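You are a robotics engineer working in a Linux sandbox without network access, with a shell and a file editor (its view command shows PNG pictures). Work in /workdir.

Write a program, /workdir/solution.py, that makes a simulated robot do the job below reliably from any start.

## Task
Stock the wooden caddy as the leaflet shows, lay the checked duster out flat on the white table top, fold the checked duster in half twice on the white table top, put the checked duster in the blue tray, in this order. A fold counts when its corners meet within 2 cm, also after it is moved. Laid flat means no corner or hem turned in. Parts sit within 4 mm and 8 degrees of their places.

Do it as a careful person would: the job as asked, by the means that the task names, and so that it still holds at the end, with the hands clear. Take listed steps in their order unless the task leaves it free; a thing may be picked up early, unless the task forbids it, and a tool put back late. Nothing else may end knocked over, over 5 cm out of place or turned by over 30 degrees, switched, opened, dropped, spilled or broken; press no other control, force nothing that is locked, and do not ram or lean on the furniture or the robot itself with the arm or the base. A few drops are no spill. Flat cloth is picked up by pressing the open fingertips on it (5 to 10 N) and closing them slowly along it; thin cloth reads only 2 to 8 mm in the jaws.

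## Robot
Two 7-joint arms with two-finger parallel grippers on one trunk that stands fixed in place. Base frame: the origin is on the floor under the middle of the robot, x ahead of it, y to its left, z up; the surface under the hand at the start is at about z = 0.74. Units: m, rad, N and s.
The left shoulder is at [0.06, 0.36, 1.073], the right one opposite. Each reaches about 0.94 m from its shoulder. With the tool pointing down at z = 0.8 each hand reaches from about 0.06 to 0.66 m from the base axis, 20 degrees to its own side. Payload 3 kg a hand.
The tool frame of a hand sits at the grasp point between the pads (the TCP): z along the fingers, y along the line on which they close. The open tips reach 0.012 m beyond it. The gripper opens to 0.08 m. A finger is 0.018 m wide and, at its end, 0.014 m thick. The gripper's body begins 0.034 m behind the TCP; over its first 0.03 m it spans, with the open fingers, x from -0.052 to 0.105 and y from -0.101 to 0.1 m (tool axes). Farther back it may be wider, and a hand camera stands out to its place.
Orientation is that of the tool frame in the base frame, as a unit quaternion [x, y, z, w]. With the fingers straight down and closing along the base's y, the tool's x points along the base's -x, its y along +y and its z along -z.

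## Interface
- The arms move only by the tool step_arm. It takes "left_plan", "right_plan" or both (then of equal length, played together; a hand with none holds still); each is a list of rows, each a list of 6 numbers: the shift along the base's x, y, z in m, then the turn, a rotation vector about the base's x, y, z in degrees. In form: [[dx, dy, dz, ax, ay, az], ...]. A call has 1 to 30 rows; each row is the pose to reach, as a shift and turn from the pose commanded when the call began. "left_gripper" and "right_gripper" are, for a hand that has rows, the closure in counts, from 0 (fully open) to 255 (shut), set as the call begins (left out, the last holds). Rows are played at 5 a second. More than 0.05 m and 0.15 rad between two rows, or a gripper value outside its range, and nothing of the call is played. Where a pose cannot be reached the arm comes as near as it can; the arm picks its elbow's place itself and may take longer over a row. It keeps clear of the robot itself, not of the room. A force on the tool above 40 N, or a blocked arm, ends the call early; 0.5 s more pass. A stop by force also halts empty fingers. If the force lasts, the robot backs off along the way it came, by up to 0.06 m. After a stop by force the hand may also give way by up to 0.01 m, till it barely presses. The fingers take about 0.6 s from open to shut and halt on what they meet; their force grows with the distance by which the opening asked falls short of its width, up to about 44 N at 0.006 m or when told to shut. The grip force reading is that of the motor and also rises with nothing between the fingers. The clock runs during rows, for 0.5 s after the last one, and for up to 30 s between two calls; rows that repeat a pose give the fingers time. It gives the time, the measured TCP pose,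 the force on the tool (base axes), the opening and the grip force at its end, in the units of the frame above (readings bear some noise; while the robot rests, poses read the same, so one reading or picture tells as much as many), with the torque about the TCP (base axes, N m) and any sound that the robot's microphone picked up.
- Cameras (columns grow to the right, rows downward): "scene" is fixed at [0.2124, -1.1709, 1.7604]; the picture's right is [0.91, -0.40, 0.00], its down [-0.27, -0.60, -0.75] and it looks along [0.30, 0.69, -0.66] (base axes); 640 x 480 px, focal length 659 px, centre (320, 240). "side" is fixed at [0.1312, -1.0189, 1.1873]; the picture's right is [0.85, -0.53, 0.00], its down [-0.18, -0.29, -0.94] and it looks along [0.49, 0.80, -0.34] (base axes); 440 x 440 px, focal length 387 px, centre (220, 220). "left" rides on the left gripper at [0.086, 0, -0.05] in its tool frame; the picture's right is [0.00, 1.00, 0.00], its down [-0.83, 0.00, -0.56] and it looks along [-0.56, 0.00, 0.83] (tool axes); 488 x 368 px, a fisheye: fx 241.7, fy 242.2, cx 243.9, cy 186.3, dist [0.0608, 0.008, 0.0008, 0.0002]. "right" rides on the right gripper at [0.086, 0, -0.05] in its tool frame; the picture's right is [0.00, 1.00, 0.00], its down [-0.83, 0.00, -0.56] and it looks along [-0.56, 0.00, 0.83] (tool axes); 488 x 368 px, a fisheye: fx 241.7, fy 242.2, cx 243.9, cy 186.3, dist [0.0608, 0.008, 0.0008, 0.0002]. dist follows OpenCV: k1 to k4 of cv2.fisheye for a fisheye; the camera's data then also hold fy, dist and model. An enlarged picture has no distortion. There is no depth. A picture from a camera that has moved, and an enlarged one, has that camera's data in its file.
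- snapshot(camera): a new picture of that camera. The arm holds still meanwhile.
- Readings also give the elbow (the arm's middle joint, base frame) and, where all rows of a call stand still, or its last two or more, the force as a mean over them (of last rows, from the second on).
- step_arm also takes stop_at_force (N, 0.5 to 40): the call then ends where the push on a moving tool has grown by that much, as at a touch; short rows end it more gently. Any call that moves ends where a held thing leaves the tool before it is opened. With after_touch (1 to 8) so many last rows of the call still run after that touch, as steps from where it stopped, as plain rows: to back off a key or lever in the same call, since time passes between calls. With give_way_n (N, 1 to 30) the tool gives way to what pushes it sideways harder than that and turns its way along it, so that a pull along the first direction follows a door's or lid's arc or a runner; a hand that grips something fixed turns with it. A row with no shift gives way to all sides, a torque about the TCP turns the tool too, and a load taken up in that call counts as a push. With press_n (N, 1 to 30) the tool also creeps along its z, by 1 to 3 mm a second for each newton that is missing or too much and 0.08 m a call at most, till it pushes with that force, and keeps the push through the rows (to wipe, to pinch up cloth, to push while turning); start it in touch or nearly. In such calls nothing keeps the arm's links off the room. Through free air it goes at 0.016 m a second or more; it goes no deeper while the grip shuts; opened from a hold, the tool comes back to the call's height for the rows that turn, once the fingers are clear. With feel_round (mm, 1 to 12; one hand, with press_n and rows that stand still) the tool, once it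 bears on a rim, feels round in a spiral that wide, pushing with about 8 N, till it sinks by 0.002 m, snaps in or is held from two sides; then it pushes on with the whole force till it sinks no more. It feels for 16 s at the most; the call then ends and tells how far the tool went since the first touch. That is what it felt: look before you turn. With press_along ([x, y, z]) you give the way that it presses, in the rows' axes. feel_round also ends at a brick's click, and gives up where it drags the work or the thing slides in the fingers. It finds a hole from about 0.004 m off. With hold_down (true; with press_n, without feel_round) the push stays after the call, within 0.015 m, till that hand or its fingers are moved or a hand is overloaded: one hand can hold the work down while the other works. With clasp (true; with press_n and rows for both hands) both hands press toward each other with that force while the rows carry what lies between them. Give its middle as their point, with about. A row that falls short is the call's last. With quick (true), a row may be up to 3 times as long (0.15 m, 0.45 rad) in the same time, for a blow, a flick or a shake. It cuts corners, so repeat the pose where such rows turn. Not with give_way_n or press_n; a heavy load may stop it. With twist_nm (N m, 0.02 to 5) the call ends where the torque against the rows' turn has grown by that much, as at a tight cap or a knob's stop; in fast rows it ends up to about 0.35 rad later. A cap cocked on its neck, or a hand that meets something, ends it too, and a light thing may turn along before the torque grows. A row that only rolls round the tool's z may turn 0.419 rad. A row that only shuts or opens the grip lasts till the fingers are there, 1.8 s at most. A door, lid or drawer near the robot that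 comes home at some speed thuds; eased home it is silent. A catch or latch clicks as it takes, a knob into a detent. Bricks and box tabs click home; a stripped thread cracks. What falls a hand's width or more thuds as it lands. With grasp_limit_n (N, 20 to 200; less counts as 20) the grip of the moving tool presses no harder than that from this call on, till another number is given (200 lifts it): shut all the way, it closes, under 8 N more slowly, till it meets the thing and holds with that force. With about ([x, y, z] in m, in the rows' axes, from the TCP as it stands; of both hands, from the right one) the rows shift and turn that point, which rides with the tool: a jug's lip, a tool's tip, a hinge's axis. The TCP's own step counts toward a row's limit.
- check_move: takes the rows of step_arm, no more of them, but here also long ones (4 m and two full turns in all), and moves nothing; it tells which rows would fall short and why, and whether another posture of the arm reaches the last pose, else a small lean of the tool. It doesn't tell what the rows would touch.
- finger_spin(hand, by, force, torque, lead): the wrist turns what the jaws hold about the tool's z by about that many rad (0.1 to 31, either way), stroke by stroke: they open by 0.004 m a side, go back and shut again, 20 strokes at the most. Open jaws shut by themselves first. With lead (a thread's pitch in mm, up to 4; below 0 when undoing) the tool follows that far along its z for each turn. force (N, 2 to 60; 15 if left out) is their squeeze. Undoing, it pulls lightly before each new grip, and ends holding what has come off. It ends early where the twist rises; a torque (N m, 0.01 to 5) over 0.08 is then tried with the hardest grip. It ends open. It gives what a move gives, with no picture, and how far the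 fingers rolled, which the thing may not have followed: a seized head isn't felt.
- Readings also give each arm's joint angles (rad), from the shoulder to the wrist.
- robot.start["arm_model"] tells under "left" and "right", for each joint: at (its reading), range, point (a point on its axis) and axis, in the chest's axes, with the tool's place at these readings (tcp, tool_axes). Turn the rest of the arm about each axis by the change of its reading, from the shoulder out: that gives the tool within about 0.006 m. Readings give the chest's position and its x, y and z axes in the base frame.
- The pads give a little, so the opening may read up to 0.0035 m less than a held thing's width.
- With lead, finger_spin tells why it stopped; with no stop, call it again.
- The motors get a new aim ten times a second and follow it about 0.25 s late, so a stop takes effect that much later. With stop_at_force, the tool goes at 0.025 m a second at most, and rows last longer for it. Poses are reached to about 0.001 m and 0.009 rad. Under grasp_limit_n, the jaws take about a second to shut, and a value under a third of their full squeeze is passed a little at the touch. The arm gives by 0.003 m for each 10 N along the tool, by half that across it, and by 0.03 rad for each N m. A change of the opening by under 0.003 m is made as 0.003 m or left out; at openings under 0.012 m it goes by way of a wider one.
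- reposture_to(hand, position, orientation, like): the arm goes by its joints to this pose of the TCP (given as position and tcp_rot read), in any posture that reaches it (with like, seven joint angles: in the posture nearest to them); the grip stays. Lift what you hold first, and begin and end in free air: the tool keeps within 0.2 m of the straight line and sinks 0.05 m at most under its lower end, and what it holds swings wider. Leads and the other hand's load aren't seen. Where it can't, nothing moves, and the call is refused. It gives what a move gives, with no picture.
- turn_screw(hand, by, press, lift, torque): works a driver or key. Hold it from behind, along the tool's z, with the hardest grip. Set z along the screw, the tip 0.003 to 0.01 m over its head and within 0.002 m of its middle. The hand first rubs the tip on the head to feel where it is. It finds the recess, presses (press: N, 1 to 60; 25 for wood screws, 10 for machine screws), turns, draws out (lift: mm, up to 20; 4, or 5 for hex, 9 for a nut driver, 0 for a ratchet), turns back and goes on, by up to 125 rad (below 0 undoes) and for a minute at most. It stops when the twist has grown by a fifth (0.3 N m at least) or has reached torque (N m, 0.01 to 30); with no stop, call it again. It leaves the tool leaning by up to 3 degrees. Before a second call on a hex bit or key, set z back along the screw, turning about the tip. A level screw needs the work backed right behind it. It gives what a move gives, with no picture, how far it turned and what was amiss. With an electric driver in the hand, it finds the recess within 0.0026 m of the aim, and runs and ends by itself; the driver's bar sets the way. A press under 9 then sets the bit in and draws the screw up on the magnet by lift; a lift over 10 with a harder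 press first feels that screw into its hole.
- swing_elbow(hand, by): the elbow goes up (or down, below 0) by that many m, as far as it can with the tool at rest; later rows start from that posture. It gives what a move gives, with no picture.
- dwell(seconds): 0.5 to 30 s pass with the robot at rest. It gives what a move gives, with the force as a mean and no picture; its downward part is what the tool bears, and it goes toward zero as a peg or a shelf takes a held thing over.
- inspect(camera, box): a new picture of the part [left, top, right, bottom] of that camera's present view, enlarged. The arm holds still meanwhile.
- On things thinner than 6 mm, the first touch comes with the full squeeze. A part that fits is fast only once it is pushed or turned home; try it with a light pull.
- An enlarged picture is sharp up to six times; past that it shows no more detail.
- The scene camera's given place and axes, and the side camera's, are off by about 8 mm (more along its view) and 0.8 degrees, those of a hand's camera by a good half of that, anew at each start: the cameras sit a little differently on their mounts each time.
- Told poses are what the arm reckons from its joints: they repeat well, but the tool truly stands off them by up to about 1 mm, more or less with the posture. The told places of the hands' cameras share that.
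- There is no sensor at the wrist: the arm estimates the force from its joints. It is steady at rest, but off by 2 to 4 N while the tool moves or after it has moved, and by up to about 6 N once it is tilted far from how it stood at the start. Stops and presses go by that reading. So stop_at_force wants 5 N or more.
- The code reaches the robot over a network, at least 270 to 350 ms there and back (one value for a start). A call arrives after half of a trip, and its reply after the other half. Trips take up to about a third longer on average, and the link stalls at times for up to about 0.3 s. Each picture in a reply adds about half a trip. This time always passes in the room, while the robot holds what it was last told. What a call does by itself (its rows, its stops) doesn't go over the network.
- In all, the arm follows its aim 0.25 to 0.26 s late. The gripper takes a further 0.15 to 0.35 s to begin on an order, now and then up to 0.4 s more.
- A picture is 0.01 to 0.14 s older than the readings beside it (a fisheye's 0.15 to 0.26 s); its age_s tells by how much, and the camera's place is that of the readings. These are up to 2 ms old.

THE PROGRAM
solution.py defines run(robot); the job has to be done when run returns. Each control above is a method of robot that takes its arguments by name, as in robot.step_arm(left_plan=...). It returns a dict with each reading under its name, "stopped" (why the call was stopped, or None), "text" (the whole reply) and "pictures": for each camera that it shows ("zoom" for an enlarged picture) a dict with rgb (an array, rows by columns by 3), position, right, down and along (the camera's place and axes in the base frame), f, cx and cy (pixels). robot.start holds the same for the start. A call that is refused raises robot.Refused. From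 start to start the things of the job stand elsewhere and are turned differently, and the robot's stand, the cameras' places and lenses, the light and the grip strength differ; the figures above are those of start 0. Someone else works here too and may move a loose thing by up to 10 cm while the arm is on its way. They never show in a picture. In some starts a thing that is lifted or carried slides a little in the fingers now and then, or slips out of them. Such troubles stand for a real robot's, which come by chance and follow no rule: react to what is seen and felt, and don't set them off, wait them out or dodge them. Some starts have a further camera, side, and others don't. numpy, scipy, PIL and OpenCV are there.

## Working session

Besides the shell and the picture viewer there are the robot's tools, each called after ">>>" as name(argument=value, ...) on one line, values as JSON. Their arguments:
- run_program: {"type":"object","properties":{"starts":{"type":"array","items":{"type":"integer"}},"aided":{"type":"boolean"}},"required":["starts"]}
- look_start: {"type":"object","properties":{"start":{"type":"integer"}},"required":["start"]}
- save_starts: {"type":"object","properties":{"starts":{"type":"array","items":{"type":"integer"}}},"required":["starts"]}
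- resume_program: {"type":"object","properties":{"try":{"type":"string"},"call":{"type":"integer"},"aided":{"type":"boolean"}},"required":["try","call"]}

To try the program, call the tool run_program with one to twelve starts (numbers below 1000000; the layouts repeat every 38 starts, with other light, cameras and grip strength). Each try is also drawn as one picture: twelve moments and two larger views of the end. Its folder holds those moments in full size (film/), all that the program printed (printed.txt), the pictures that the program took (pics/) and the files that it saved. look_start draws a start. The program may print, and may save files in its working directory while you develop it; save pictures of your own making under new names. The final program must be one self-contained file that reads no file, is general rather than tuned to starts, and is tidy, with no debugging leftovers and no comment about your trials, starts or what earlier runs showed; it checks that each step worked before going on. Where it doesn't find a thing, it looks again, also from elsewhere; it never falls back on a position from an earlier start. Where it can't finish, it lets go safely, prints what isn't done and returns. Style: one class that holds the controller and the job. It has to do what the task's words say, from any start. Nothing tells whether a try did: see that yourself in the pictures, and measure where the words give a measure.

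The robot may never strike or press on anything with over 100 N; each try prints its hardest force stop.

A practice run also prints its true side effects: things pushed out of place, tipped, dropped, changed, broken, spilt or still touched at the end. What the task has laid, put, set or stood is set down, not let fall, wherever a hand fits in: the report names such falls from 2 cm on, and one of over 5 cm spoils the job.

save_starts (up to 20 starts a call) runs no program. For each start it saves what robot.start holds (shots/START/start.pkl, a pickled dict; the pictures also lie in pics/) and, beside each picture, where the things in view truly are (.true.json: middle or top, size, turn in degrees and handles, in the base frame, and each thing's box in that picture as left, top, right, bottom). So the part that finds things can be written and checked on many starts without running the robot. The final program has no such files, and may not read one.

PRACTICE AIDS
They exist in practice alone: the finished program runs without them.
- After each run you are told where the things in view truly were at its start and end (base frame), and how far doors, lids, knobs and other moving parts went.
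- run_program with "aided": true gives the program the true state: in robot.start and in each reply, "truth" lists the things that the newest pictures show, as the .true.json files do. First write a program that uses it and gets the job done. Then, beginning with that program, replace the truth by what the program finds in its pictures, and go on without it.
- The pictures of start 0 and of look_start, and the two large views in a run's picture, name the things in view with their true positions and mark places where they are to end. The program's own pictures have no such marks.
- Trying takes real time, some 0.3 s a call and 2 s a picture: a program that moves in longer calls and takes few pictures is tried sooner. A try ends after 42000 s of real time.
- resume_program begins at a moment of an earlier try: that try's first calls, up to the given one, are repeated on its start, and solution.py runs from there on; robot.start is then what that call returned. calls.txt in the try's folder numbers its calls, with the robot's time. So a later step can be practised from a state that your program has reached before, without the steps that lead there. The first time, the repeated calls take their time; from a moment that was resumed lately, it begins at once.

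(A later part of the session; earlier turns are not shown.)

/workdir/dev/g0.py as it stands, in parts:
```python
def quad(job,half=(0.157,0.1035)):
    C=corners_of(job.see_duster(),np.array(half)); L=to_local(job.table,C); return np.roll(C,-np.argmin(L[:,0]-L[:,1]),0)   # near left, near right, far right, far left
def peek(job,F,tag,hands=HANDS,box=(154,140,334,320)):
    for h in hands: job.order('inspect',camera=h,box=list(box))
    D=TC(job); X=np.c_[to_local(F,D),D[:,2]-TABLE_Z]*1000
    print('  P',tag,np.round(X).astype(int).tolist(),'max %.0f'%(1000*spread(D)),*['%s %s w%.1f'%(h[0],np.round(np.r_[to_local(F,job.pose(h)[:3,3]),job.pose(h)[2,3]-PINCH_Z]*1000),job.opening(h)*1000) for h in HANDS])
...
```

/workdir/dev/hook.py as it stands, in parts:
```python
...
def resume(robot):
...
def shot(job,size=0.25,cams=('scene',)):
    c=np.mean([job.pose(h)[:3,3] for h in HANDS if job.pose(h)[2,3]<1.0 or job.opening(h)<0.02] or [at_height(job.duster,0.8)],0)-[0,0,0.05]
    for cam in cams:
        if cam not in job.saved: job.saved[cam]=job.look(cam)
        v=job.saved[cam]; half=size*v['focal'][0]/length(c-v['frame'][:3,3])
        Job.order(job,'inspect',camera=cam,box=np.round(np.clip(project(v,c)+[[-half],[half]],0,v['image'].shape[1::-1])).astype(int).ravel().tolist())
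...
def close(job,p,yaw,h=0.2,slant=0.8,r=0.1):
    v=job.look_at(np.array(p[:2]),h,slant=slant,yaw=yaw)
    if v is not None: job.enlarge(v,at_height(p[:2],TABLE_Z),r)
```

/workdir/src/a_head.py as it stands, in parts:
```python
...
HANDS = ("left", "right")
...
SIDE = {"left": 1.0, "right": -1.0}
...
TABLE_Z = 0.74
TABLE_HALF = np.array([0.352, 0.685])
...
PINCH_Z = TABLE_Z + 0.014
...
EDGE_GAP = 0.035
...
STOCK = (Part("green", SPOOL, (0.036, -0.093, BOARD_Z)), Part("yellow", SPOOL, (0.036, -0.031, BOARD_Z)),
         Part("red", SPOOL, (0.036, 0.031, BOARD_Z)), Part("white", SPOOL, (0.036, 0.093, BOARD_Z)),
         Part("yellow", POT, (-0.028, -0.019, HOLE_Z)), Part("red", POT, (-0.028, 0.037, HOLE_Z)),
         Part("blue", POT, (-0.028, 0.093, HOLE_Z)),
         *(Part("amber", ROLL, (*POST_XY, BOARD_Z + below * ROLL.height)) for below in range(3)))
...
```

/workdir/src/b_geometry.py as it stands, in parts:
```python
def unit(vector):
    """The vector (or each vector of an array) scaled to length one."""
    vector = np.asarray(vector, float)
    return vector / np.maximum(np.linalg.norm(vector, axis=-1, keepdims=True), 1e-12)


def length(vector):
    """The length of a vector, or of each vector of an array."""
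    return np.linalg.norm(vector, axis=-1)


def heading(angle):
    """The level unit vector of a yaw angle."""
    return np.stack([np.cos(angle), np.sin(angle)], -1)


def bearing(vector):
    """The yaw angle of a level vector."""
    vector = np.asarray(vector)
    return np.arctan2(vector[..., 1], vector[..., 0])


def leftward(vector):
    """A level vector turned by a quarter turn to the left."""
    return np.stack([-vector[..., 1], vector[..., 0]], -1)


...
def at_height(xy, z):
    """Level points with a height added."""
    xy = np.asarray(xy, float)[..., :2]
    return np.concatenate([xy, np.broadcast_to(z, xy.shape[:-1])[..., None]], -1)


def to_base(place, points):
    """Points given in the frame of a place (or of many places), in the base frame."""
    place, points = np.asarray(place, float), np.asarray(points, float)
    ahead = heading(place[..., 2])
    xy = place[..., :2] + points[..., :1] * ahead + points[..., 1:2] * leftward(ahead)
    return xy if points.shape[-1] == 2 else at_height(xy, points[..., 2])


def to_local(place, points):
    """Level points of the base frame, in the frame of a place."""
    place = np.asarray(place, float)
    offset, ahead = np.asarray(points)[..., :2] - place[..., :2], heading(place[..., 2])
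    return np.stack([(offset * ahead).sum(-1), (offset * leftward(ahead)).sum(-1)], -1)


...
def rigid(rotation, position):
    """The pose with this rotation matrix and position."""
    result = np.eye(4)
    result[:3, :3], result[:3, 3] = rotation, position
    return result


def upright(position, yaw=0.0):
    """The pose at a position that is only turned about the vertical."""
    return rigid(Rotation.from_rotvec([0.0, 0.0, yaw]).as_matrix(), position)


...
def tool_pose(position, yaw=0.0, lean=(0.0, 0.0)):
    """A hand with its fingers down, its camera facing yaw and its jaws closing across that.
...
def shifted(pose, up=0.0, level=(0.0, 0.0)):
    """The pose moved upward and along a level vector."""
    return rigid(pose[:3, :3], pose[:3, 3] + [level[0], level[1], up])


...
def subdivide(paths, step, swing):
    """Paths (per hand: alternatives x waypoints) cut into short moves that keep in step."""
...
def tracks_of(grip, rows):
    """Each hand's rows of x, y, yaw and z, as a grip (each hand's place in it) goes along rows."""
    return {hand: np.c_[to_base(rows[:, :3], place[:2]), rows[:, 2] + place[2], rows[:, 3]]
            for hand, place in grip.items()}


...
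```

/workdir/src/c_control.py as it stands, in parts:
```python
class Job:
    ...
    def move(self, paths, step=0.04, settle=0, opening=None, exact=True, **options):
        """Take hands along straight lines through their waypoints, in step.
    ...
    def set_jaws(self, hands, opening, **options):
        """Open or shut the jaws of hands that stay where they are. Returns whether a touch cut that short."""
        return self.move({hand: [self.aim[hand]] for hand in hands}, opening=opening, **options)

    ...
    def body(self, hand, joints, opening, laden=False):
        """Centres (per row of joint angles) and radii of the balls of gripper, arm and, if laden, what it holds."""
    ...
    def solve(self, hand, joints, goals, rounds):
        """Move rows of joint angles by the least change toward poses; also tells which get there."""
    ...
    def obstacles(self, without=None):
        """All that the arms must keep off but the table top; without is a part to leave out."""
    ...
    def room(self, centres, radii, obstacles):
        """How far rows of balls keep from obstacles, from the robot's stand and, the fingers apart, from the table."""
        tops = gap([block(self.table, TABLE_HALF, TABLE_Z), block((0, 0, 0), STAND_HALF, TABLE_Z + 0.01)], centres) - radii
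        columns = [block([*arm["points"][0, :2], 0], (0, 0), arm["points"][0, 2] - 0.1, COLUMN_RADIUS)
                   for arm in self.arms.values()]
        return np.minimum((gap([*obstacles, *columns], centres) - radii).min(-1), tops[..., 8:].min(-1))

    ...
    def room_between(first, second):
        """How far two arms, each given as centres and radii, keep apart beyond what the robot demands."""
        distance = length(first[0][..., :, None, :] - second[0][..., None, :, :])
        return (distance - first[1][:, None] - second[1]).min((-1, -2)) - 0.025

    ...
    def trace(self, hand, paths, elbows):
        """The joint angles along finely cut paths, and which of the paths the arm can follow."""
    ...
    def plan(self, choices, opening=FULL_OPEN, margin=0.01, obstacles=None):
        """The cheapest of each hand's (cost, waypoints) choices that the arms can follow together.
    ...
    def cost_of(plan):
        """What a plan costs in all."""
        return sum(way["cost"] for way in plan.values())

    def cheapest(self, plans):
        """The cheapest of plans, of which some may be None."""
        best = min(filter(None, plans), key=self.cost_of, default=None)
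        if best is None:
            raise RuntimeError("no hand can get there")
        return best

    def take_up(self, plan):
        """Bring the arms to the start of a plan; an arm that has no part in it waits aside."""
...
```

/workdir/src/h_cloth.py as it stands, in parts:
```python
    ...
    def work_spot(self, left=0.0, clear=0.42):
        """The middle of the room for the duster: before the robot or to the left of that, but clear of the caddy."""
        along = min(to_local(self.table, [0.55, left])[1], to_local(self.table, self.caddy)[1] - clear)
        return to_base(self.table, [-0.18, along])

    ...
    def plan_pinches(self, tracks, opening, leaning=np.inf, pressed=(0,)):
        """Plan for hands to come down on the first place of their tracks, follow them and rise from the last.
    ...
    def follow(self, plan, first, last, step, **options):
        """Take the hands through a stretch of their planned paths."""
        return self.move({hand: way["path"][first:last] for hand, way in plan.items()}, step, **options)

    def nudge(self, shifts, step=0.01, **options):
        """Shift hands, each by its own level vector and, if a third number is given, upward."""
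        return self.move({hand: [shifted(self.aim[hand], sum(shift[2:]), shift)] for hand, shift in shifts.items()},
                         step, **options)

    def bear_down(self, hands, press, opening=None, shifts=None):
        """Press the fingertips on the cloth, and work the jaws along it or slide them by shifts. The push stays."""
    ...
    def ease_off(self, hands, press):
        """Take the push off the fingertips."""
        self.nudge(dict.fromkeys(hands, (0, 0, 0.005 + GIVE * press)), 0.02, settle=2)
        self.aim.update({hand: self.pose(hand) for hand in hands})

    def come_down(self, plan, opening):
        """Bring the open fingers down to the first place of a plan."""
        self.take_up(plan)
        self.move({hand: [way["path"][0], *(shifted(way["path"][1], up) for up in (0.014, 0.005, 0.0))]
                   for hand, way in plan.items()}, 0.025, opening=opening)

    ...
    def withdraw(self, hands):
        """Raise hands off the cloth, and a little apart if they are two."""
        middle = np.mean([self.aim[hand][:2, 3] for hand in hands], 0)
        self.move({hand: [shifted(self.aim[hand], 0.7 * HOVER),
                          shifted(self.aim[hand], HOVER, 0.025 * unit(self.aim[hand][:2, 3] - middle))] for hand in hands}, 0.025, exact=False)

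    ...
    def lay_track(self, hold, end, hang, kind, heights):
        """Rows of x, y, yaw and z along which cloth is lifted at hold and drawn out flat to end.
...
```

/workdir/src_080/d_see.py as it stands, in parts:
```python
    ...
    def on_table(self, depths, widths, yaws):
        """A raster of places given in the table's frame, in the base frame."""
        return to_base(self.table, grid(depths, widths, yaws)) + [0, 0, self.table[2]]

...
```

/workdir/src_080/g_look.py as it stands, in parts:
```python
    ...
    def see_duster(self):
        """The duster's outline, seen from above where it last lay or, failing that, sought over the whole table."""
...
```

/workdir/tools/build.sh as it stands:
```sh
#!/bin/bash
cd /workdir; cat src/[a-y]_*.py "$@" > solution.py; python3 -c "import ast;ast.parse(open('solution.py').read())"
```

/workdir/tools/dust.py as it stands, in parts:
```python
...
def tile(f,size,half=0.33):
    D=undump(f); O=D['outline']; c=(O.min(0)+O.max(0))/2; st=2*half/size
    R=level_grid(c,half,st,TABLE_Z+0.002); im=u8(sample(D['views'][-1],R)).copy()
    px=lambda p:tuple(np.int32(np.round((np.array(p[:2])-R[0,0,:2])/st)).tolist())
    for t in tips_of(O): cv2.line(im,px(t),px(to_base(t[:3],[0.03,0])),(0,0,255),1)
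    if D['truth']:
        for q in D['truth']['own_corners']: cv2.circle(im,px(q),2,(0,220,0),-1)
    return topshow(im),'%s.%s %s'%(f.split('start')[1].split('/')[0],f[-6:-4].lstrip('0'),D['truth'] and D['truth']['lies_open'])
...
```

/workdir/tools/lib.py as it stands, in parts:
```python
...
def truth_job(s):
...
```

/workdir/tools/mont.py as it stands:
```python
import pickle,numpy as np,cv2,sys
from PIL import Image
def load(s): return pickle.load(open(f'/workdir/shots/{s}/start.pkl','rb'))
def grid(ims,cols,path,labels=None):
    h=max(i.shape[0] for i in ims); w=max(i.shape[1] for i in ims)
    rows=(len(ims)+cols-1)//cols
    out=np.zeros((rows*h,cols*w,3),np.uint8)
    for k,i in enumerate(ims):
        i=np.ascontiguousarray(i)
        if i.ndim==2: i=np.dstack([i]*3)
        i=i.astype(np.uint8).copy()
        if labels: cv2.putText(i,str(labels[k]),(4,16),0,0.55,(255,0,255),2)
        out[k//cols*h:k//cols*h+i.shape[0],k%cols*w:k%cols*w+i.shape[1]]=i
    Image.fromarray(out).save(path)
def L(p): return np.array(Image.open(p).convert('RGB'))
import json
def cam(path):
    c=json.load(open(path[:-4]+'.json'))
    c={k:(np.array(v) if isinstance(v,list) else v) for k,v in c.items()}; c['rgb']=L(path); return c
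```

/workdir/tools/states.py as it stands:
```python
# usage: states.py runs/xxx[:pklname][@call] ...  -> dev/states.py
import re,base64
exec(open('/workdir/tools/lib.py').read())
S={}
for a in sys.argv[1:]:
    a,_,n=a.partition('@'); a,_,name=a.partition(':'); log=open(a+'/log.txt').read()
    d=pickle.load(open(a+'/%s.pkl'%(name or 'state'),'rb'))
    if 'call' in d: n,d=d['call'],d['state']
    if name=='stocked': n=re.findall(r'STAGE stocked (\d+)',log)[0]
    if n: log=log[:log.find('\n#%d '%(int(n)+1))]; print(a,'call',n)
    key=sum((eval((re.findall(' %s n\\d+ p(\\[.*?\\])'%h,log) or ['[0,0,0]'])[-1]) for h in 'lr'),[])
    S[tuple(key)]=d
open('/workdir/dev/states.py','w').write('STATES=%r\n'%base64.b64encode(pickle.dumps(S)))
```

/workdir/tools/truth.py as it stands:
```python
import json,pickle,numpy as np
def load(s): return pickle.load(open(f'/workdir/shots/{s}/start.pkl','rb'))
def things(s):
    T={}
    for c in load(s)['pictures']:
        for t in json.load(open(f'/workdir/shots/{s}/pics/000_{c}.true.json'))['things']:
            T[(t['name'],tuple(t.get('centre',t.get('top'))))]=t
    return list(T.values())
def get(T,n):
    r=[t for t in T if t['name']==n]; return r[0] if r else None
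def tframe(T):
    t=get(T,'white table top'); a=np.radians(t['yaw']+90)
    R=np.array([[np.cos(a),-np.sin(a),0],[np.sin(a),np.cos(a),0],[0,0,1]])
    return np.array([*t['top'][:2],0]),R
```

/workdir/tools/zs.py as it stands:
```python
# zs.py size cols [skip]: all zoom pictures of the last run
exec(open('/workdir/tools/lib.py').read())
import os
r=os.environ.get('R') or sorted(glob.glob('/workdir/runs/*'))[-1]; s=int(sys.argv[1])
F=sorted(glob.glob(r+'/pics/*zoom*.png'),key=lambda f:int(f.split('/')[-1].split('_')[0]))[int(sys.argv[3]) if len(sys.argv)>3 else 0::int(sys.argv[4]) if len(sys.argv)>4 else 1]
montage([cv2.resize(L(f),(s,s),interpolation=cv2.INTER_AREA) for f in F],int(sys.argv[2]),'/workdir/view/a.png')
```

View /workdir/view/a.png

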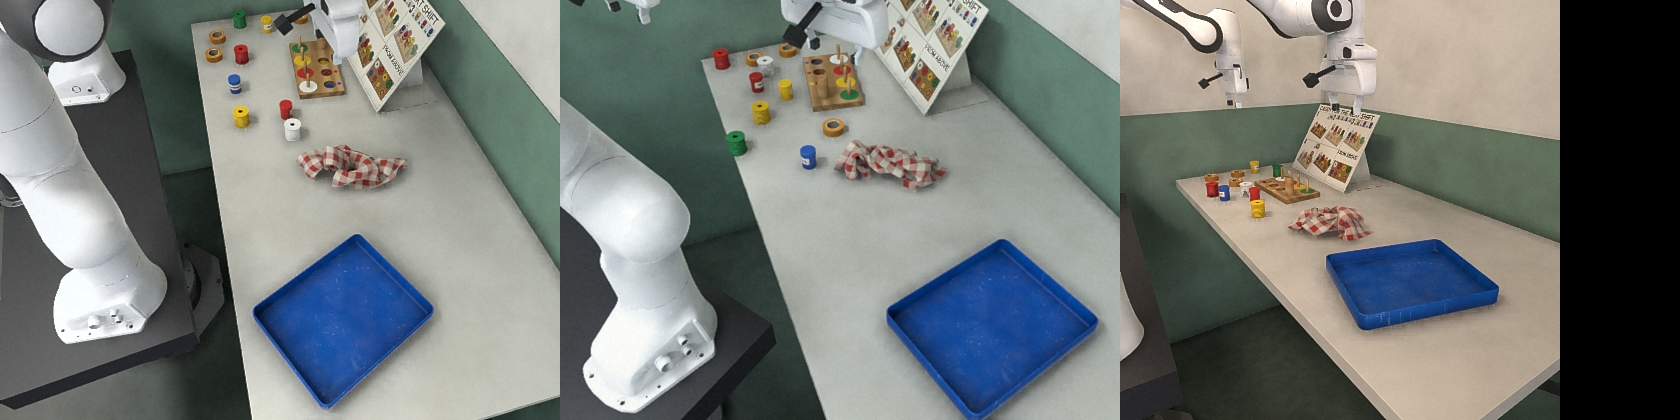

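```bash
cd /workdir; cat > tools/edge.py <<'EOF'
exec(open('/workdir/tools/lib.py').read())
def lip(j,depth,along,z,tilt,flip,w):
    # pose whose lower finger's inner tip edge is at depth, along, z
    P=tool_pose([0,0,0],j.table[2]+flip*np.pi/2,tilt*heading(j.table[2])); up=P[:3,1]*np.sign(P[:2,1]@heading(j.table[2]))
    return rigid(P[:3,:3],at_height(to_base(j.table,[depth-TABLE_HALF[0],along]),TABLE_Z+z)-0.012*P[:3,2]+w/2*up)
if __name__=='__main__':
  for s in range(38):
    j=truth_job(s); j.loose=[]; j.seated=list(STOCK); j.tray=j.on_table([-0.15],[-0.54],[0.0])[0]; al=to_local(j.table,j.work_spot())[1]
    e=to_base(j.table,[-TABLE_HALF[0],al]); msg='%d yaw %.0f al %.2f edge %s caddy %s leaf %s'%(s,np.degrees(j.table[2]),al,e.round(2),(to_local(j.table,j.caddy)+[0.352,0]).round(2),(to_local(j.table,j.leaflet)+[0.352,0]).round(2))
    for half in (0.085,0.14):
      msg+=' |'
      for tilt in (0.45,0.6,0.8):
        p=j.plan({h:[(0,[lip(j,-0.03,al+SIDE[h]*half,-0.025,tilt,f,0.07),lip(j,-0.004,al+SIDE[h]*half,-0.025,tilt,f,0.07),lip(j,-0.004,al+SIDE[h]*half,0,tilt,f,0.0),lip(j,2*half+0.11,al+SIDE[h]*half,0.01,-0.3,f,0.0)]) for f in (1,-1)] for h in HANDS},0.07,0.0)
        msg+=' %.1f'%j.cost_of(p) if p else ' -'
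    print(msg,flush=True)
EOF
python3 tools/edge.py
```

```text
0 yaw 2 al -0.10 edge [ 0.37 -0.21] caddy [0.3  0.32] leaf [0.53 0.42] | - - - | - - -
1 yaw -10 al -0.06 edge [ 0.37 -0.12] caddy [0.31 0.36] leaf [0.5  0.39] | - - - | - - -
2 yaw 12 al -0.06 edge [ 0.45 -0.02] caddy [0.3  0.41] leaf [0.48 0.36] | - - - | - - -
3 yaw 4 al -0.05 edge [ 0.45 -0.15] caddy [0.35 0.37] leaf [0.53 0.43] | - - - | - - -
4 yaw 2 al -0.06 edge [ 0.42 -0.15] caddy [0.3  0.36] leaf [0.45 0.35] | - - - | - - -
5 yaw 7 al -0.03 edge [ 0.36 -0.07] caddy [0.29 0.39] leaf [0.47 0.41] | - - - | - - -
6 yaw -11 al -0.01 edge [ 0.38 -0.1 ] caddy [0.35 0.41] leaf [0.52 0.45] | - - - | - - -
7 yaw -2 al -0.05 edge [ 0.36 -0.18] caddy [0.29 0.37] leaf [0.47 0.41] | - - - | - - -
8 yaw -3 al 0.00 edge [ 0.48 -0.02] caddy [0.33 0.42] leaf [0.5  0.42] | - - - | - - -
9 yaw -10 al -0.04 edge [0.38 0.03] caddy [0.3  0.41] leaf [0.53 0.39] | - - - | - - -
10 yaw -33 al -0.01 edge [ 0.34 -0.28] caddy [0.31 0.41] leaf [0.47 0.38] | - - - | - - -
11 yaw -11 al -0.02 edge [ 0.41 -0.13] caddy [0.3 0.4] leaf [0.51 0.35] | - - - | - - -
12 yaw -8 al -0.08 edge [ 0.36 -0.14] caddy [0.35 0.34] leaf [0.51 0.38] | - - - | - - -
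13 yaw 13 al -0.05 edge [ 0.39 -0.04] caddy [0.36 0.39] leaf [0.46 0.44] | - - - | - - -
14 yaw -13 al 0.00 edge [ 0.35 -0.11] caddy [0.35 0.42] leaf [0.46 0.39] | - - - | - - -
15 yaw -3 al -0.10 edge [ 0.44 -0.12] caddy [0.31 0.32] leaf [0.5  0.33] | - - - | - - -
16 yaw -14 al 0.00 edge [ 0.32 -0.1 ] caddy [0.3  0.42] leaf [0.48 0.42] | - - - | - - -
17 yaw 5 al -0.07 edge [ 0.4  -0.13] caddy [0.33 0.35] leaf [0.48 0.43] | - - - | - - -
18 yaw 4 al -0.14 edge [ 0.33 -0.13] caddy [0.28 0.28] leaf [0.5  0.39] | - - - | - - -
19 yaw 12 al -0.15 edge [ 0.44 -0.18] caddy [0.31 0.27] leaf [0.49 0.43] | - - - | - - -
20 yaw 3 al -0.06 edge [ 0.32 -0.11] caddy [0.31 0.36] leaf [0.49 0.41] | - - - | - - -
21 yaw -3 al -0.07 edge [ 0.39 -0.07] caddy [0.28 0.35] leaf [0.45 0.38] | - - - | - - -
22 yaw -6 al -0.02 edge [ 0.42 -0.08] caddy [0.36 0.4 ] leaf [0.52 0.41] | - - - | - - -
23 yaw -7 al -0.08 edge [ 0.28 -0.19] caddy [0.35 0.34] leaf [0.51 0.33] | - - - | - - -
24 yaw -11 al -0.00 edge [ 0.31 -0.11] caddy [0.36 0.42] leaf [0.5  0.44] | - - - | - - -
25 yaw -15 al 0.03 edge [ 0.37 -0.04] caddy [0.29 0.45] leaf [0.51 0.4 ] | - - - | - - -
26 yaw -7 al -0.19 edge [0.34 0.03] caddy [0.37 0.39] leaf [0.47 0.42] | - - - | - - -
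27 yaw 12 al -0.22 edge [ 0.41 -0.03] caddy [0.31 0.41] leaf [0.5  0.39] | - - - | - - -
28 yaw -4 al -0.08 edge [ 0.44 -0.16] caddy [0.33 0.34] leaf [0.49 0.38] | - - - | - - -
29 yaw -4 al -0.12 edge [ 0.3  -0.26] caddy [0.32 0.3 ] leaf [0.53 0.45] | - - - | - - -
30 yaw -9 al -0.01 edge [ 0.34 -0.17] caddy [0.31 0.41] leaf [0.48 0.47] | - - - | - - -
31 yaw -5 al -0.07 edge [ 0.3  -0.17] caddy [0.32 0.35] leaf [0.47 0.34] | - - - | - - -
32 yaw 4 al 0.01 edge [ 0.39 -0.01] caddy [0.28 0.45] leaf [0.47 0.39] | - - - | - - -
33 yaw 0 al -0.13 edge [ 0.48 -0.2 ] caddy [0.32 0.29] leaf [0.46 0.44] | - - - | - - -
34 yaw 13 al -0.09 edge [ 0.37 -0.04] caddy [0.33 0.39] leaf [0.51 0.45] | - - - | - - -
35 yaw 12 al -0.12 edge [ 0.43 -0.13] caddy [0.31 0.3 ] leaf [0.52 0.41] | - - - | - - -
36 yaw 12 al -0.15 edge [ 0.35 -0.04] caddy [0.3  0.43] leaf [0.47 0.43] | - - - | - - -
37 yaw 0 al -0.16 edge [ 0.43 -0.28] caddy [0.36 0.26] leaf [0.47 0.38] | - - - | - - -
```

```bash
cd /workdir; cat > /tmp/t.py <<'EOF'
__name__='x'
exec(open('/workdir/tools/edge.py').read())
rng=np.random.default_rng(0)
for s in (34,23,20,8,10):
    j=truth_job(s); j.loose=[]; j.seated=list(STOCK); j.tray=j.on_table([-0.15],[-0.54],[0.0])[0]; al=to_local(j.table,j.work_spot())[1]
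    if s==34: print(j.arms['left']['low'],j.arms['left']['high'],j.arms['right']['low'],j.arms['right']['high'])
    for half in (0.085,0.14):
     for h in HANDS:
      msg='%d %s %s'%(s,h,half)
      for tilt in (0.3,0.45,0.6,0.8):
        msg+=' |'
        for f in (1,-1):
            P=lip(j,-0.004,al+SIDE[h]*half,-0.025,tilt,f,0.07); A=j.arms[h]
            q,ok=j.solve(h,rng.uniform(A['low'],A['high'],(60,7)),np.tile(P,(60,1,1)),40)
            c,ab=j.trace(h,np.tile(P,(3,1,1,1)),np.array([0,-.7,.7]))
            msg+=' %d/%d'%(ok.sum(),ab.sum())+(':%.0f'%(1000*j.room(*j.body(h,q[ok],0.07),j.obstacles()).max()) if ok.any() else '')
      print(msg)
EOF
python3 /tmp/t.py
```

```text
[-2.8223 -1.6879 -2.8223  0.1447 -2.8223 -0.536  -3.6077] [2.8223 1.6879 2.8223 2.9969 2.8223 3.0841 2.0369] [-2.8223 -1.6879 -2.8223  0.1447 -2.8223 -0.536  -3.6077] [2.8223 1.6879 2.8223 2.9969 2.8223 3.0841 2.0369]
34 left 0.085 | 43/3:23 36/3:23 | 36/3:25 29/3:25 | 42/3:28 35/3:28 | 35/3:32 35/3:32
34 right 0.085 | 31/3:23 30/2:24 | 22/0:25 25/0:25 | 16/0:28 21/0:28 | 15/0:32 19/0:32
34 left 0.14 | 38/3:23 29/3:23 | 36/3:25 27/3:25 | 36/3:28 37/3:28 | 38/3:32 31/3:32
34 right 0.14 | 25/3:23 33/3:23 | 19/0:25 27/0:25 | 25/0:28 19/0:28 | 4/0:32 7/0:32
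23 left 0.085 | 29/3:23 33/3:23 | 35/3:25 27/3:25 | 30/3:14 33/3:14 | 25/3:-4 33/3:-5
23 right 0.085 | 6/0:19 14/0:19 | 16/1:9 8/0:9 | 7/2:-8 9/2:-8 | 8/0:-27 7/1:-27
23 left 0.14 | 38/3:23 30/3:23 | 29/3:25 28/3:25 | 45/3:19 33/3:19 | 37/3:2 37/3:2
23 right 0.14 | 5/0:11 12/0:11 | 1/0:-17 5/0:-17 | 0/0 0/0 | 0/0 0/0
20 left 0.085 | 38/3:23 27/3:23 | 41/3:25 31/3:25 | 37/3:28 41/3:28 | 25/3:19 32/3:19
20 right 0.085 | 22/1:23 21/0:23 | 24/1:25 26/0:25 | 22/1:28 24/0:28 | 19/2:27 28/2:27
20 left 0.14 | 40/3:23 32/3:23 | 43/3:25 28/3:25 | 40/3:28 32/3:28 | 38/3:16 34/3:16
20 right 0.14 | 17/0:23 26/0:23 | 20/0:25 22/0:25 | 15/0:28 18/0:28 | 7/0:2 5/0:2
8 left 0.085 | 25/3:23 25/3:23 | 37/3:25 25/3:25 | 29/2:28 28/3:28 | 29/0:32 24/2:32
8 right 0.085 | 29/3:23 30/3:23 | 30/3:25 34/2:25 | 27/3:28 37/2:28 | 15/1:32 28/1:32
8 left 0.14 | 28/3:23 25/3:23 | 32/3:25 36/3:25 | 33/2:28 26/2:28 | 26/0:32 18/0:32
8 right 0.14 | 30/3:23 40/3:23 | 28/3:25 34/2:25 | 21/0:28 23/0:28 | 15/0:32 25/0:32
10 left 0.085 | 24/1:23 24/3:23 | 22/3:25 28/3:25 | 34/3:28 31/3:28 | 34/3:32 26/3:32
10 right 0.085 | 15/0:23 12/0:23 | 9/1:24 15/1:14 | 15/2:4 11/2:0 | 14/1:-11 17/2:-14
10 left 0.14 | 24/2:23 22/3:23 | 20/3:25 20/3:25 | 35/3:28 35/3:28 | 38/3:32 26/3:32
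10 right 0.14 | 6/0:14 5/0:9 | 3/0:-14 5/0:-14 | 3/0:-41 2/0:-41 | 5/0:-64 3/0:-64
```

```bash
cd /workdir; cat >> dev/g0.py <<'EOF'
def lip(j,depth,along,z,tilt,flip,w):
    P=tool_pose([0,0,0],j.table[2]+flip*np.pi/2,tilt*heading(j.table[2])); up=P[:3,1]*np.sign(P[:2,1]@heading(j.table[2]))
    return rigid(P[:3,:3],at_height(to_base(j.table,[depth-TABLE_HALF[0],along]),TABLE_Z+z)-0.012*P[:3,2]+w/2*up)
def EDGE(job): return np.array([*to_base(job.table,[-TABLE_HALF[0],0]),job.table[2]])
def swivel(job,C,along,over=0.02,press=8,turn=1):
    c=C.mean(0); yaw=bearing(C[3]+C[2]-C[1]-C[0]); L=length(C[0]+C[3]-C[1]-C[2])/2
    goal=to_base(EDGE(job),[L/2-over,along]); t=np.linspace(0,1,9)[:,None]
    rows=np.c_[c+(goal-c)*t+0.055*np.sin(np.pi*t)**0.6*heading(job.table[2]),yaw+(job.table[2]+turn*np.pi/2-yaw)*t,[PINCH_Z+0.008]*9]
    plan=job.plan_pinches(tracks_of({h:np.array([0,SIDE[h]*(L/2-0.05),np.pi/2]) for h in HANDS},rows),0.08,pressed=range(9))
    job.come_down(plan,0.08); push={"press_n": press, "press_along": [0, 0, -1]}; job.nudge(dict.fromkeys(plan,(0,0)),settle=4,**push)
    job.move({h:[shifted(p,job.aim[h][2,3]-p[2,3]) for p in w['path'][2:-1]] for h,w in plan.items()},0.012,**push)
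    job.ease_off(plan,press); job.withdraw(plan)
EOF
cat > dev/g1.py <<'EOF'
def run(robot):
    job=resume(robot)
    try:
        C=quad(job); E=EDGE(job); peek(job,E,'start',()); swivel(job,C,-0.01); job.see_duster(); peek(job,E,'turned',())
        close(job,to_base(E,[0,-0.09]),job.table[2]+1.0,h=0.15,slant=0.9,r=0.06)
        job.see_duster()
    except Exception: traceback.print_exc(file=sys.stdout)
EOF
tools/build.sh dev/hook.py dev/states.py dev/g0.py dev/g1.py
```

```text
(no output)
```

>>> resume_program(try="082_start148", call=161, aided=true)

```text
start 148: the program ran to its end; ended at 432 s after 24 calls; force stops 0; side effects: none; picture: runs/084_start148/film.png
truly, at the start (base frame, m): wooden caddy middle [0.583, 0.498, 0.78], turned -84.0 degrees; white sleeving spool middle [0.422, 0.678, 0.762], turned 2.0 degrees; red sleeving spool middle [0.338, 0.408, 0.762], turned 130.0 degrees; yellow sleeving spool middle [0.523, 0.294, 0.762], turned 134.0 degrees; green sleeving spool middle [0.435, 0.422, 0.762], turned 30.0 degrees; blue terminal pot middle [0.426, 0.219, 0.764], turned 130.0 degrees; red terminal pot middle [0.356, 0.329, 0.764], turned -94.0 degrees; yellow terminal pot middle [0.346, 0.612, 0.764], turned -7.0 degrees; amber tape roll middle [0.302, 0.492, 0.749], turned 161.0 degrees; amber tape roll middle [0.388, 0.544, 0.749], turned -90.0 degrees; amber tape roll middle [0.619, 0.704, 0.749], turned -160.0 degrees; checked duster middle [0.631, 0.011, 0.766], its own corners [[0.51, 0.058, 0.741], [0.594, 0.01, 0.741], [0.739, -0.057, 0.741], [0.566, -0.049, 0.743]], 21% lying open; white table top top [0.691, 0.121, 0.74], turned -77.0 degrees; tray top [0.722, -0.334, 0.744], turned -72.0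 degrees
truly, at the end (base frame, m): wooden caddy middle [0.583, 0.498, 0.78], turned -84.0 degrees; white sleeving spool middle [0.422, 0.678, 0.762], turned 2.0 degrees; red sleeving spool middle [0.338, 0.408, 0.762], turned 130.0 degrees; yellow sleeving spool middle [0.523, 0.294, 0.762], turned 134.0 degrees; green sleeving spool middle [0.435, 0.422, 0.762], turned 30.0 degrees; blue terminal pot middle [0.426, 0.219, 0.764], turned 130.0 degrees; red terminal pot middle [0.356, 0.329, 0.764], turned -94.0 degrees; yellow terminal pot middle [0.346, 0.612, 0.764], turned -7.0 degrees; amber tape roll middle [0.302, 0.492, 0.749], turned 161.0 degrees; amber tape roll middle [0.388, 0.544, 0.749], turned -90.0 degrees; amber tape roll middle [0.619, 0.704, 0.749], turned -160.0 degrees; checked duster middle [0.489, 0.063, 0.741], its own corners [[0.666, 0.001, 0.741], [0.359, -0.065, 0.739], [0.361, -0.063, 0.727], [0.66, 0.002, 0.741]], 51% lying open; white table top top [0.691, 0.121, 0.74], turned -77.0 degrees; tray top [0.659, -0.437, 0.744], turned -78.0 degrees
```

```bash
cd /workdir; grep -E "^  P|Trace|Error|press_n|DUSTER" runs/084*/log.txt | cut -c1-220; python3 tools/zs.py 450 3 1
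```

```text
  DUSTER 1 [[0.461, -0.216], [0.395, 0.091], [0.394, 0.096], [0.461, -0.211]] adj [314.   5. 314.   5.] 0.748 0.51
  P start [[55, -281, 1], [55, 33, 3], [55, 38, 1], [56, -276, 1]] max 319 l [ 91. 491. 286.] w23.7 r [ 158. -120.  389.] w24.6
#7 393.9/10 step  l n5 p[0.504, 0.0697, 0.7558] f[0.4, 0.9, 8.7] w0.08 r n5 p[0.5503, -0.1445, 0.7544] f[-0.6, -0.6, 4.0] w0.0796  press_n 
#8 400.3/29 step  l n28 p[0.3801, 0.0434, 0.7558] f[0.7, -1.4, 6.9] w0.08 r n28 p[0.5958, 0.0903, 0.754] f[1.7, -2.9, 7.3] w0.0795  press_n 
  DUSTER 2 [[0.666, 0.001], [0.359, -0.065], [0.361, -0.063], [0.66, 0.002]] adj [314.  12. 306.   6.] 0.747 0.51
  P turned [[301, -112, 1], [-13, -112, -1], [-11, -110, -13], [295, -110, 1]] max 314 l [ 91. 492. 286.] w80.0 r [ 158. -119.  388.] w79.6
  DUSTER 3 [[0.666, 0.001], [0.359, -0.065], [0.361, -0.063], [0.66, 0.002]] adj [314.  12. 306.   6.] 0.747 0.51
```

View /workdir/view/a.png

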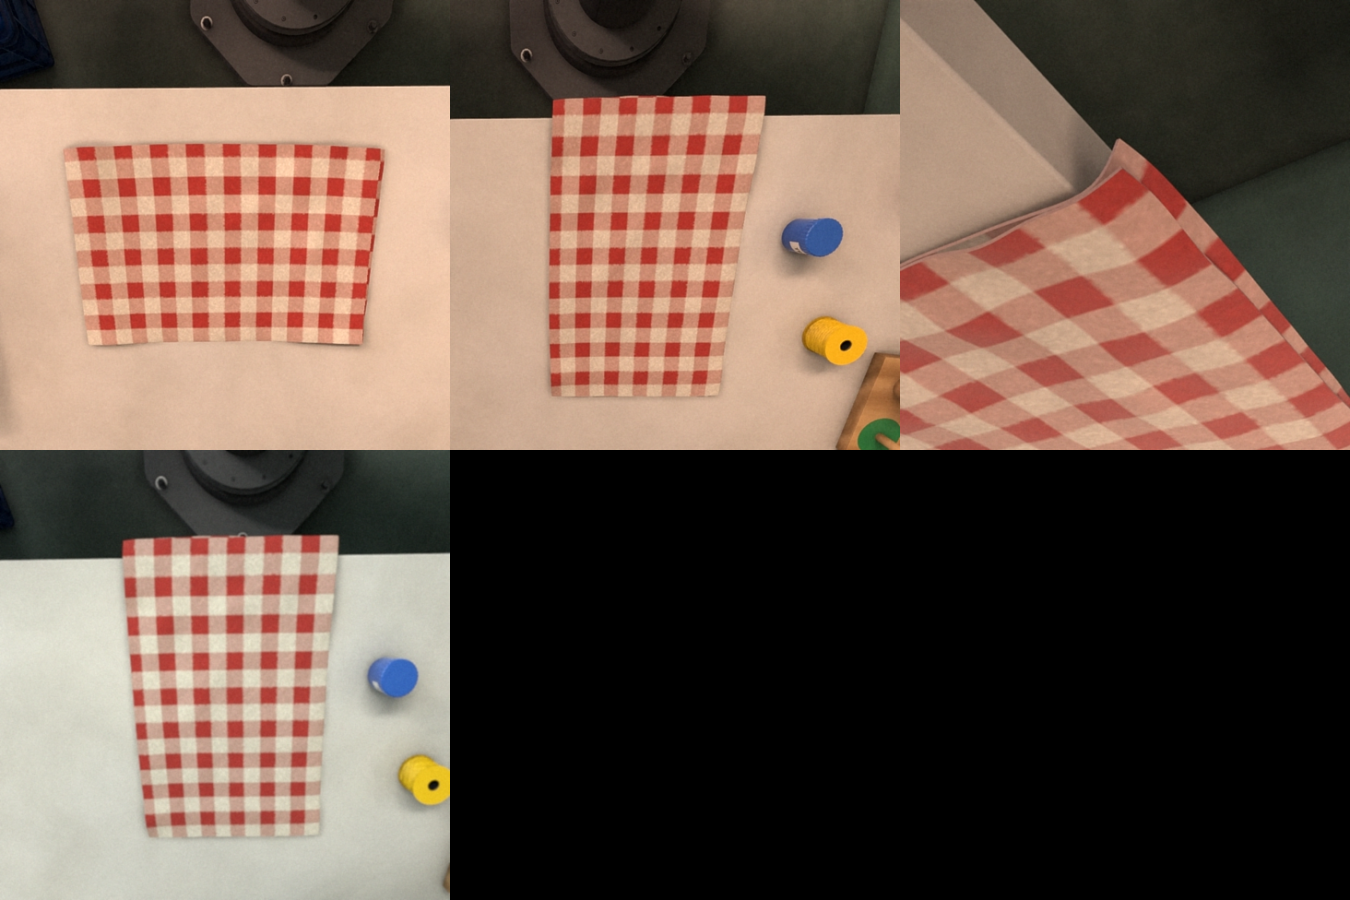

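```bash
cd /workdir; cat >> dev/g0.py <<'EOF'
def hem_fold(job,C,tilt=0.55,w=0.06,ins=(0.014,0.022),back=-0.3,held=0.02,L=0.314,zend=0.012):
    E=EDGE(job); X=to_local(E,C); P={}
    for h,near,far,i in (('left',X[0],X[3],-ins[1]),('right',X[1],X[2],ins[0])):
        a,b,D=near[1]+i,far[1]+i,far[0]-held
        rows=[(-0.035,a,0.05,tilt,w),(-0.035,a,-0.024,tilt,w),(-0.004,a,-0.024,tilt,w),(-0.004,a,0.002,tilt,w),(-0.003,a,0.002,tilt,0),
              (0.012,a,0.025,tilt,0),(D/2,(a+b)/2,0.42*D,0,0),(D-0.03,b,0.04,back,0),(D,b,zend,back,0)]
        P[h]=[(0,[lip(job,*r[:4],f,r[4]) for r in rows]) for f in (1,-1)]
    plan=job.cheapest([job.plan(P,w,0.003)]); print({h:p['index'] for h,p in plan.items()},X)
    job.take_up(plan); job.follow(plan,0,3,0.012,opening=w); peek(job,E,'under'); job.follow(plan,3,4,0.008); peek(job,E,'hooked')
    for s in np.linspace(0,1,5)[1:]:
        job.move({h:[rigid(p['path'][3][:3,:3],(1-s)*p['path'][3][:3,3]+s*p['path'][4][:3,3])] for h,p in plan.items()},0.004,opening=w*(1-s),grasp_limit_n=200)
    peek(job,E,'shut'); job.follow(plan,5,7,0.015); peek(job,E,'apex'); job.follow(plan,7,9,0.012); peek(job,E,'over')
    job.set_jaws(plan,0.02); peek(job,E,'open'); job.nudge(dict.fromkeys(plan,(*(0.02*heading(E[2])),0.006))); job.withdraw(plan); peek(job,E,'free')
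EOF
cat > dev/g1.py <<'EOF'
def run(robot):
    job=resume(robot); job.loose=[]; print(job.table)
    try:
        C=quad(job); E=EDGE(job); swivel(job,C,-0.03,0.023); C=quad(job); peek(job,E,'turned',())
        hem_fold(job,C,0.5); job.see_duster()
    except Exception: traceback.print_exc(file=sys.stdout)
EOF
cat > /tmp/t.py <<'EOF'
exec(open('/workdir/tools/lib.py').read()); exec(open('/workdir/dev/g0.py').read())
peek=lambda *a:None
for al in (-0.03,0,0.03):
  for tilt in (0.4,0.5,0.6):
    j=truth_job(34); j.loose=[]; j.tray=j.on_table([-0.15],[-0.54],[0.0])[0]
    j.take_up=lambda p:1/0
    try: hem_fold(j,to_base(EDGE(j),np.array([[-0.02,0.103],[-0.02,-0.103],[0.29,-0.103],[0.29,0.103]])+[0,al]),tilt)
    except Exception as e: print(al,tilt,e)
EOF
python3 /tmp/t.py | grep -v '^ \['
```

```text
-0.03 0.4 no hand can get there
-0.03 0.5 no hand can get there
-0.03 0.6 no hand can get there
0 0.4 no hand can get there
0 0.5 no hand can get there
0 0.6 no hand can get there
0.03 0.4 no hand can get there
0.03 0.5 no hand can get there
0.03 0.6 no hand can get there
```

```bash
cd /workdir; cat > /tmp/t.py <<'EOF'
exec(open('/workdir/tools/lib.py').read()); exec(open('/workdir/dev/g0.py').read())
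peek=lambda *a:None
for al in (0,):
  for tilt in (0.4,0.6):
    j=truth_job(34); j.loose=[]; j.tray=j.on_table([-0.15],[-0.54],[0.0])[0]
    def plan(choices,opening,margin):
        fine = subdivide({hand: np.array([path for _, path in options]) for hand, options in choices.items()},0.06, 0.35); B={}
        for h in HANDS:
            c,ab=j.trace(h,np.repeat(fine[h],5,0),np.tile([0,-.7,.7,-1.4,1.4],2))
            cen,r=j.body(h,c.reshape(-1,7),opening); cen=cen.reshape(*c.shape[:2],-1,3); B[h]=cen,r
            print(h,ab*1,(j.room(cen,r,j.obstacles()).min(1)*1000).round()); print((j.room(cen,r,j.obstacles())[ab.argmax()]*1000).round())
        print((j.room_between((B['left'][0][:,None],r),(B['right'][0][None],r)).min(-1)*1000).round()[[0,1,2,5,6,7]])
    j.plan=plan
    try: hem_fold(j,to_base(EDGE(j),np.array([[-0.02,0.103],[-0.02,-0.103],[0.29,-0.103],[0.29,0.103]])+[0,al]),tilt)
    except Exception as e: print(al,tilt,e)
EOF
python3 /tmp/t.py; sed -n '/def truth_job/,$p' tools/lib.py
```

```text
left [0 0 0 0 0 1 0 1 1 0] [26. 55. 26. 26. 26. 26. 55. 26. 26. 26.]
[ 70.  52.  37.  26.  50.  44.  64.  85. 155. 203. 165.  93.  59.  31.]
right [0 1 0 1 0 0 0 0 0 0] [ 26.  26.  26.  26.  26. 105.  72. 107.  72.  72.]
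[105.  72.  38.  26.  50.  49.  64.  84. 250. 329. 330.  93.  59.  31.]
[[-24. -23. -23. -23. -23. -59. -59. -56. -59. -59.]
 [-34. -34. -34. -34. -34. -59. -59. -56. -59. -59.]
 [-24. -23. -23. -23. -23. -59. -59. -56. -59. -59.]
 [ -3. -43.  -3. -46.  -3. -33. -34. -24. -34. -34.]
 [ -6.  -6.  -6.  -6.  -6. -23. -26. -16. -26. -26.]
 [ -3.  -3.  -3.  -3.  -3. -33. -34. -24. -34. -34.]]
0 0.4 no hand can get there
left [0 0 0 0 0 0 0 1 1 0] [17. 17. 17. 17. 17. 17. 17. 17. 17. 17.]
[ 63.  37.  17.  29.  50.  28.  54.  76. 129. 203. 165.  93.  59.  31.]
right [0 0 0 0 0 0 0 0 0 0] [ 29.  70.  29.  43.  42.  91.  90. 103.  90.  90.]
[90. 69. 46. 29. 50. 49. 60. 75. 97. 90. 90. 90. 90. 90.]
[[-23. -23. -23. -23. -23. -58. -59. -27. -59. -59.]
 [-23. -23. -23. -23. -23. -58. -59. -27. -59. -59.]
 [-23. -23. -23. -23. -23. -58. -59. -27. -59. -59.]
 [ -3.  -3.  -3.  -3.  -3. -37. -37. -19. -38. -38.]
 [ -3.  -4.  -3. -14.  -7. -37. -37. -19. -38. -38.]
 [ -3.  -3.  -3.  -3.  -3. -37. -37. -19. -38. -38.]]
0 0.6 no hand can get there
def truth_job(s):
    j=fake(s); T=TR.things(s); V=start_views(j)
    def pl(n):
        t=TR.get(T,n); return np.array([*t.get('centre',t.get('top'))[:2],np.radians(t['yaw']+90)])
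    j.table=pl('white table top'); j.tray=pl('tray'); j.find_leaflet(V)
    for h in HANDS: j.park(h)
    j.caddy=pl('wooden caddy')
    for t in T:
        for sh in (SPOOL,POT,ROLL):
            if sh.name in t['name']: j.loose.append(Part(t['name'].split()[0],sh,at_height(t['centre'],TABLE_Z)))
    j.T=T
    return j
exec(open('/workdir/dev/hook.py').read())
def pic_view(j,f):
    import json
    p=json.load(open(f[:-4]+'.json')); p['rgb']=L(f); cam=f.split('_')[-1][:-4]
    if cam in HANDS:
        told=rigid(np.transpose([p[a] for a in ('right','down','along')]),p['position']); s=j.robot.start; q=s['pictures'][cam]
        t0=rigid(np.transpose([q[a] for a in ('right','down','along')]),q['position']); T=told@np.linalg.inv(t0)@rigid(Rotation.from_quat(s[cam+'_tcp_rot']).as_matrix(),s[cam+'_position'])
        j.readings[cam+'_position']=T[:3,3]; j.readings[cam+'_tcp_rot']=Rotation.from_matrix(T[:3,:3]).as_quat()
        j.readings[cam+'_joint angles']=j.trace(cam,T[None,None],np.zeros(1))[0][0,0]; j.readings[OTHER[cam]+'_joint angles']=j.rest[OTHER[cam]]
    return j.view_of(p,cam)
def run_job(r,name='state'):
    j=fake(int(r.split('start')[-1])%38); d=pickle.load(open(r+'/%s.pkl'%name,'rb')); restore(j,d.get('state',d)); return j
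```

```bash
cd /workdir; cat > /tmp/t.py <<'EOF'
exec(open('/workdir/tools/lib.py').read()); exec(open('/workdir/dev/g0.py').read())
for s in (34,23,20,29,31,10,18,0,16,24):
  j=truth_job(s); j.loose=[]; j.seated=list(STOCK); j.tray=j.on_table([-0.15],[-0.54],[0.0])[0]; cad=to_local(j.table,j.caddy)[1]; msg='%d y %.2f'%(s,to_base(EDGE(j),[0,cad-0.3])[1])
  for tilt in (0.25,0.35,0.45,0.6):
    msg+=' |'
    for al in cad-np.array([0.4,0.35,0.3,0.25]):
        P={h:[(0,[lip(j,d,al+SIDE[h]*0.092,z,t,f,w) for d,z,t,w in ((-0.02,-0.018,tilt,0.08),(-0.002,0.002,tilt,0.08),(-0.002,0.002,tilt,0.0),(0.14,0.12,0,0),(0.28,0.012,-0.2,0))]) for f in (1,-1)] for h in HANDS}
        p=j.plan(P,0.08,0.003)
        msg+=' %.1f'%j.cost_of(p) if p else ' '+''.join(h[0] if j.plan({h:P[h]},0.08,0.003) else '-' for h in HANDS)+' '
  print(msg)
EOF
python3 /tmp/t.py
```

```text
34 y 0.13 | lr  lr  -r  -r  | lr  lr  -r  -r  | lr  lr  -r  -r  | l-  -r  -r  -r 
23 y -0.07 | l-  l-  lr  lr  | l-  l-  l-  lr  | l-  l-  l-  lr  | --  l-  l-  l- 
20 y 0.01 | lr  0.4 -r  -r  | l-  lr  -r  -r  | l-  l-  -r  -r  | l-  l-  -r  -r 
29 y -0.14 | l-  l-  l-  l-  | l-  l-  l-  l-  | l-  l-  l-  l-  | l-  l-  l-  l- 
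31 y -0.05 | l-  l-  -r  -r  | l-  lr  -r  -r  | l-  l-  -r  -r  | l-  l-  --  -r 
10 y -0.18 | --  --  -r  -r  | --  --  -r  -r  | --  --  -r  -r  | --  --  --  -r 
18 y -0.02 | lr  lr  lr  lr  | l-  lr  lr  lr  | l-  l-  lr  lr  | l-  l-  lr  0.5
0 y -0.09 | lr  lr  -r  -r  | l-  l-  -r  -r  | l-  l-  --  -r  | l-  l-  --  -- 
16 y 0.02 | lr  lr  lr  lr  | lr  lr  lr  lr  | lr  lr  -r  -r  | l-  -r  -r  -r 
24 y 0.01 | lr  lr  -r  -r  | l-  lr  -r  -r  | l-  lr  -r  -r  | l-  -r  -r  -r 
```

```bash
cd /workdir; cat >> dev/g0.py <<'EOF'
def edge_fold(job,C,tilt=0.6,w=0.07,span=0.048,inset=0.03,air=0.5,held=0.016,along=-0.1,off=0.0):
    E=EDGE(job); X=to_local(E,C); M=(X[0]+X[1])/2+[0,off]; O=(X[2]+X[3])/2; way=unit(M-O); O=O+inset*way; gapw=O[0]+0.001
    hold=to_base(E,[(O[0]+0.0)/2,(M[1]+O[1])/2,E[2]+np.pi/2]); end=to_base(E,[0.157+EDGE_GAP,along,E[2]]); hang=0.157
    rows=job.lay_track(hold,end,hang,'in',(hang,0.012,0.012)); P={'left':[],'right':[]}
    for f in (1,-1):
        pre=[lip(job,d,M[1],z,tilt,f,o) for d,z,o in ((-0.035,0.06,w),(-0.035,-0.022,w),(-0.008,-0.022,w),(-0.003,0.002,w),(-0.002,0.002,0))]
        first=lip(job,0,M[1],0,air,f,0); rel=np.linalg.inv(upright(at_height(hold,PINCH_Z-0.002),hold[2]))@first
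        P['left'].append((0,pre+[upright(r[[0,1,3]],r[2])@rel for r in rows]))
        first=tool_pose(at_height(to_base(E,O),PINCH_Z),E[2]+(f<0)*np.pi); rel=np.linalg.inv(upright(at_height(hold,PINCH_Z),hold[2]))@first
        P['right'].append((0,[shifted(first,u) for u in (0.08,0.03,0.03,0.03,0.007)]+[upright(r[[0,1,3]],r[2])@rel for r in rows]))
    plan=job.cheapest([job.plan(P,w,0.003)]); print({h:p['index'] for h,p in plan.items()},X.tolist()); Lp={'left':plan['left']}; p=plan['left']['path']
    job.take_up(plan); job.follow(plan,0,2,0.02,opening=w); job.follow(plan,2,3,0.01); peek(job,E,'under',['left']); job.follow(plan,3,4,0.008); peek(job,E,'hooked',['left'])
    for s in np.linspace(0,1,5)[1:]:
        job.move({'left':[rigid(p[3][:3,:3],(1-s)*p[3][:3,3]+s*p[4][:3,3])]},0.004,opening=w*(1-s),grasp_limit_n=200)
    peek(job,E,'shut',['left'])
    job.follow({'right':plan['right']},4,5,0.012,opening=span); job.bear_down(['right'],8,0.0); job.ease_off(['right'],8); peek(job,E,'pinched')
    job.follow(plan,5,9,0.02,settle=4); peek(job,E,'hang'); shot(job,0.18)
    job.follow(plan,9,None,0.015); peek(job,E,'laid')
    job.set_jaws(plan,0.024); peek(job,E,'open')
    job.nudge({'left':(*(0.02*leftward(heading(E[2]))),0.02),'right':(0,0,0.006)}); job.nudge({'left':(0,0,0.01),'right':0.05*heading(E[2])}); job.withdraw(plan); peek(job,E,'free',['left'])
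EOF
cat > dev/g1.py <<'EOF'
def run(robot):
    job=resume(robot); job.loose=[]; print(job.table)
    try:
        C=quad(job); E=EDGE(job); swivel(job,C,-0.12,0.157-0.1035+0.019,turn=0); C=quad(job); peek(job,E,'turned',())
        edge_fold(job,C); job.see_duster()
    except Exception: traceback.print_exc(file=sys.stdout)
EOF
sed -i 's/+0.055\*np.sin/+0.055*abs(turn)*np.sin/' dev/g0.py
cat > /tmp/t.py <<'EOF'
exec(open('/workdir/tools/lib.py').read()); exec(open('/workdir/dev/g0.py').read())
peek=lambda *a:None
for al in (-0.12,-0.2):
  for tilt in (0.3,0.5,0.6):
    j=truth_job(34); j.loose=[]; j.tray=j.on_table([-0.15],[-0.54],[0.0])[0]
    j.take_up=lambda p:1/0
    try: edge_fold(j,to_base(EDGE(j),np.array([[-0.02,0.157],[-0.02,-0.157],[0.186,-0.157],[0.186,0.157]])+[0,-0.12]),air=tilt,along=al)
    except Exception as e: print(al,tilt,e)
EOF
python3 /tmp/t.py | cut -c1-60
```

```text
-0.12 0.3 no hand can get there
-0.12 0.5 no hand can get there
-0.12 0.6 no hand can get there
-0.2 0.3 no hand can get there
-0.2 0.5 no hand can get there
-0.2 0.6 no hand can get there
```

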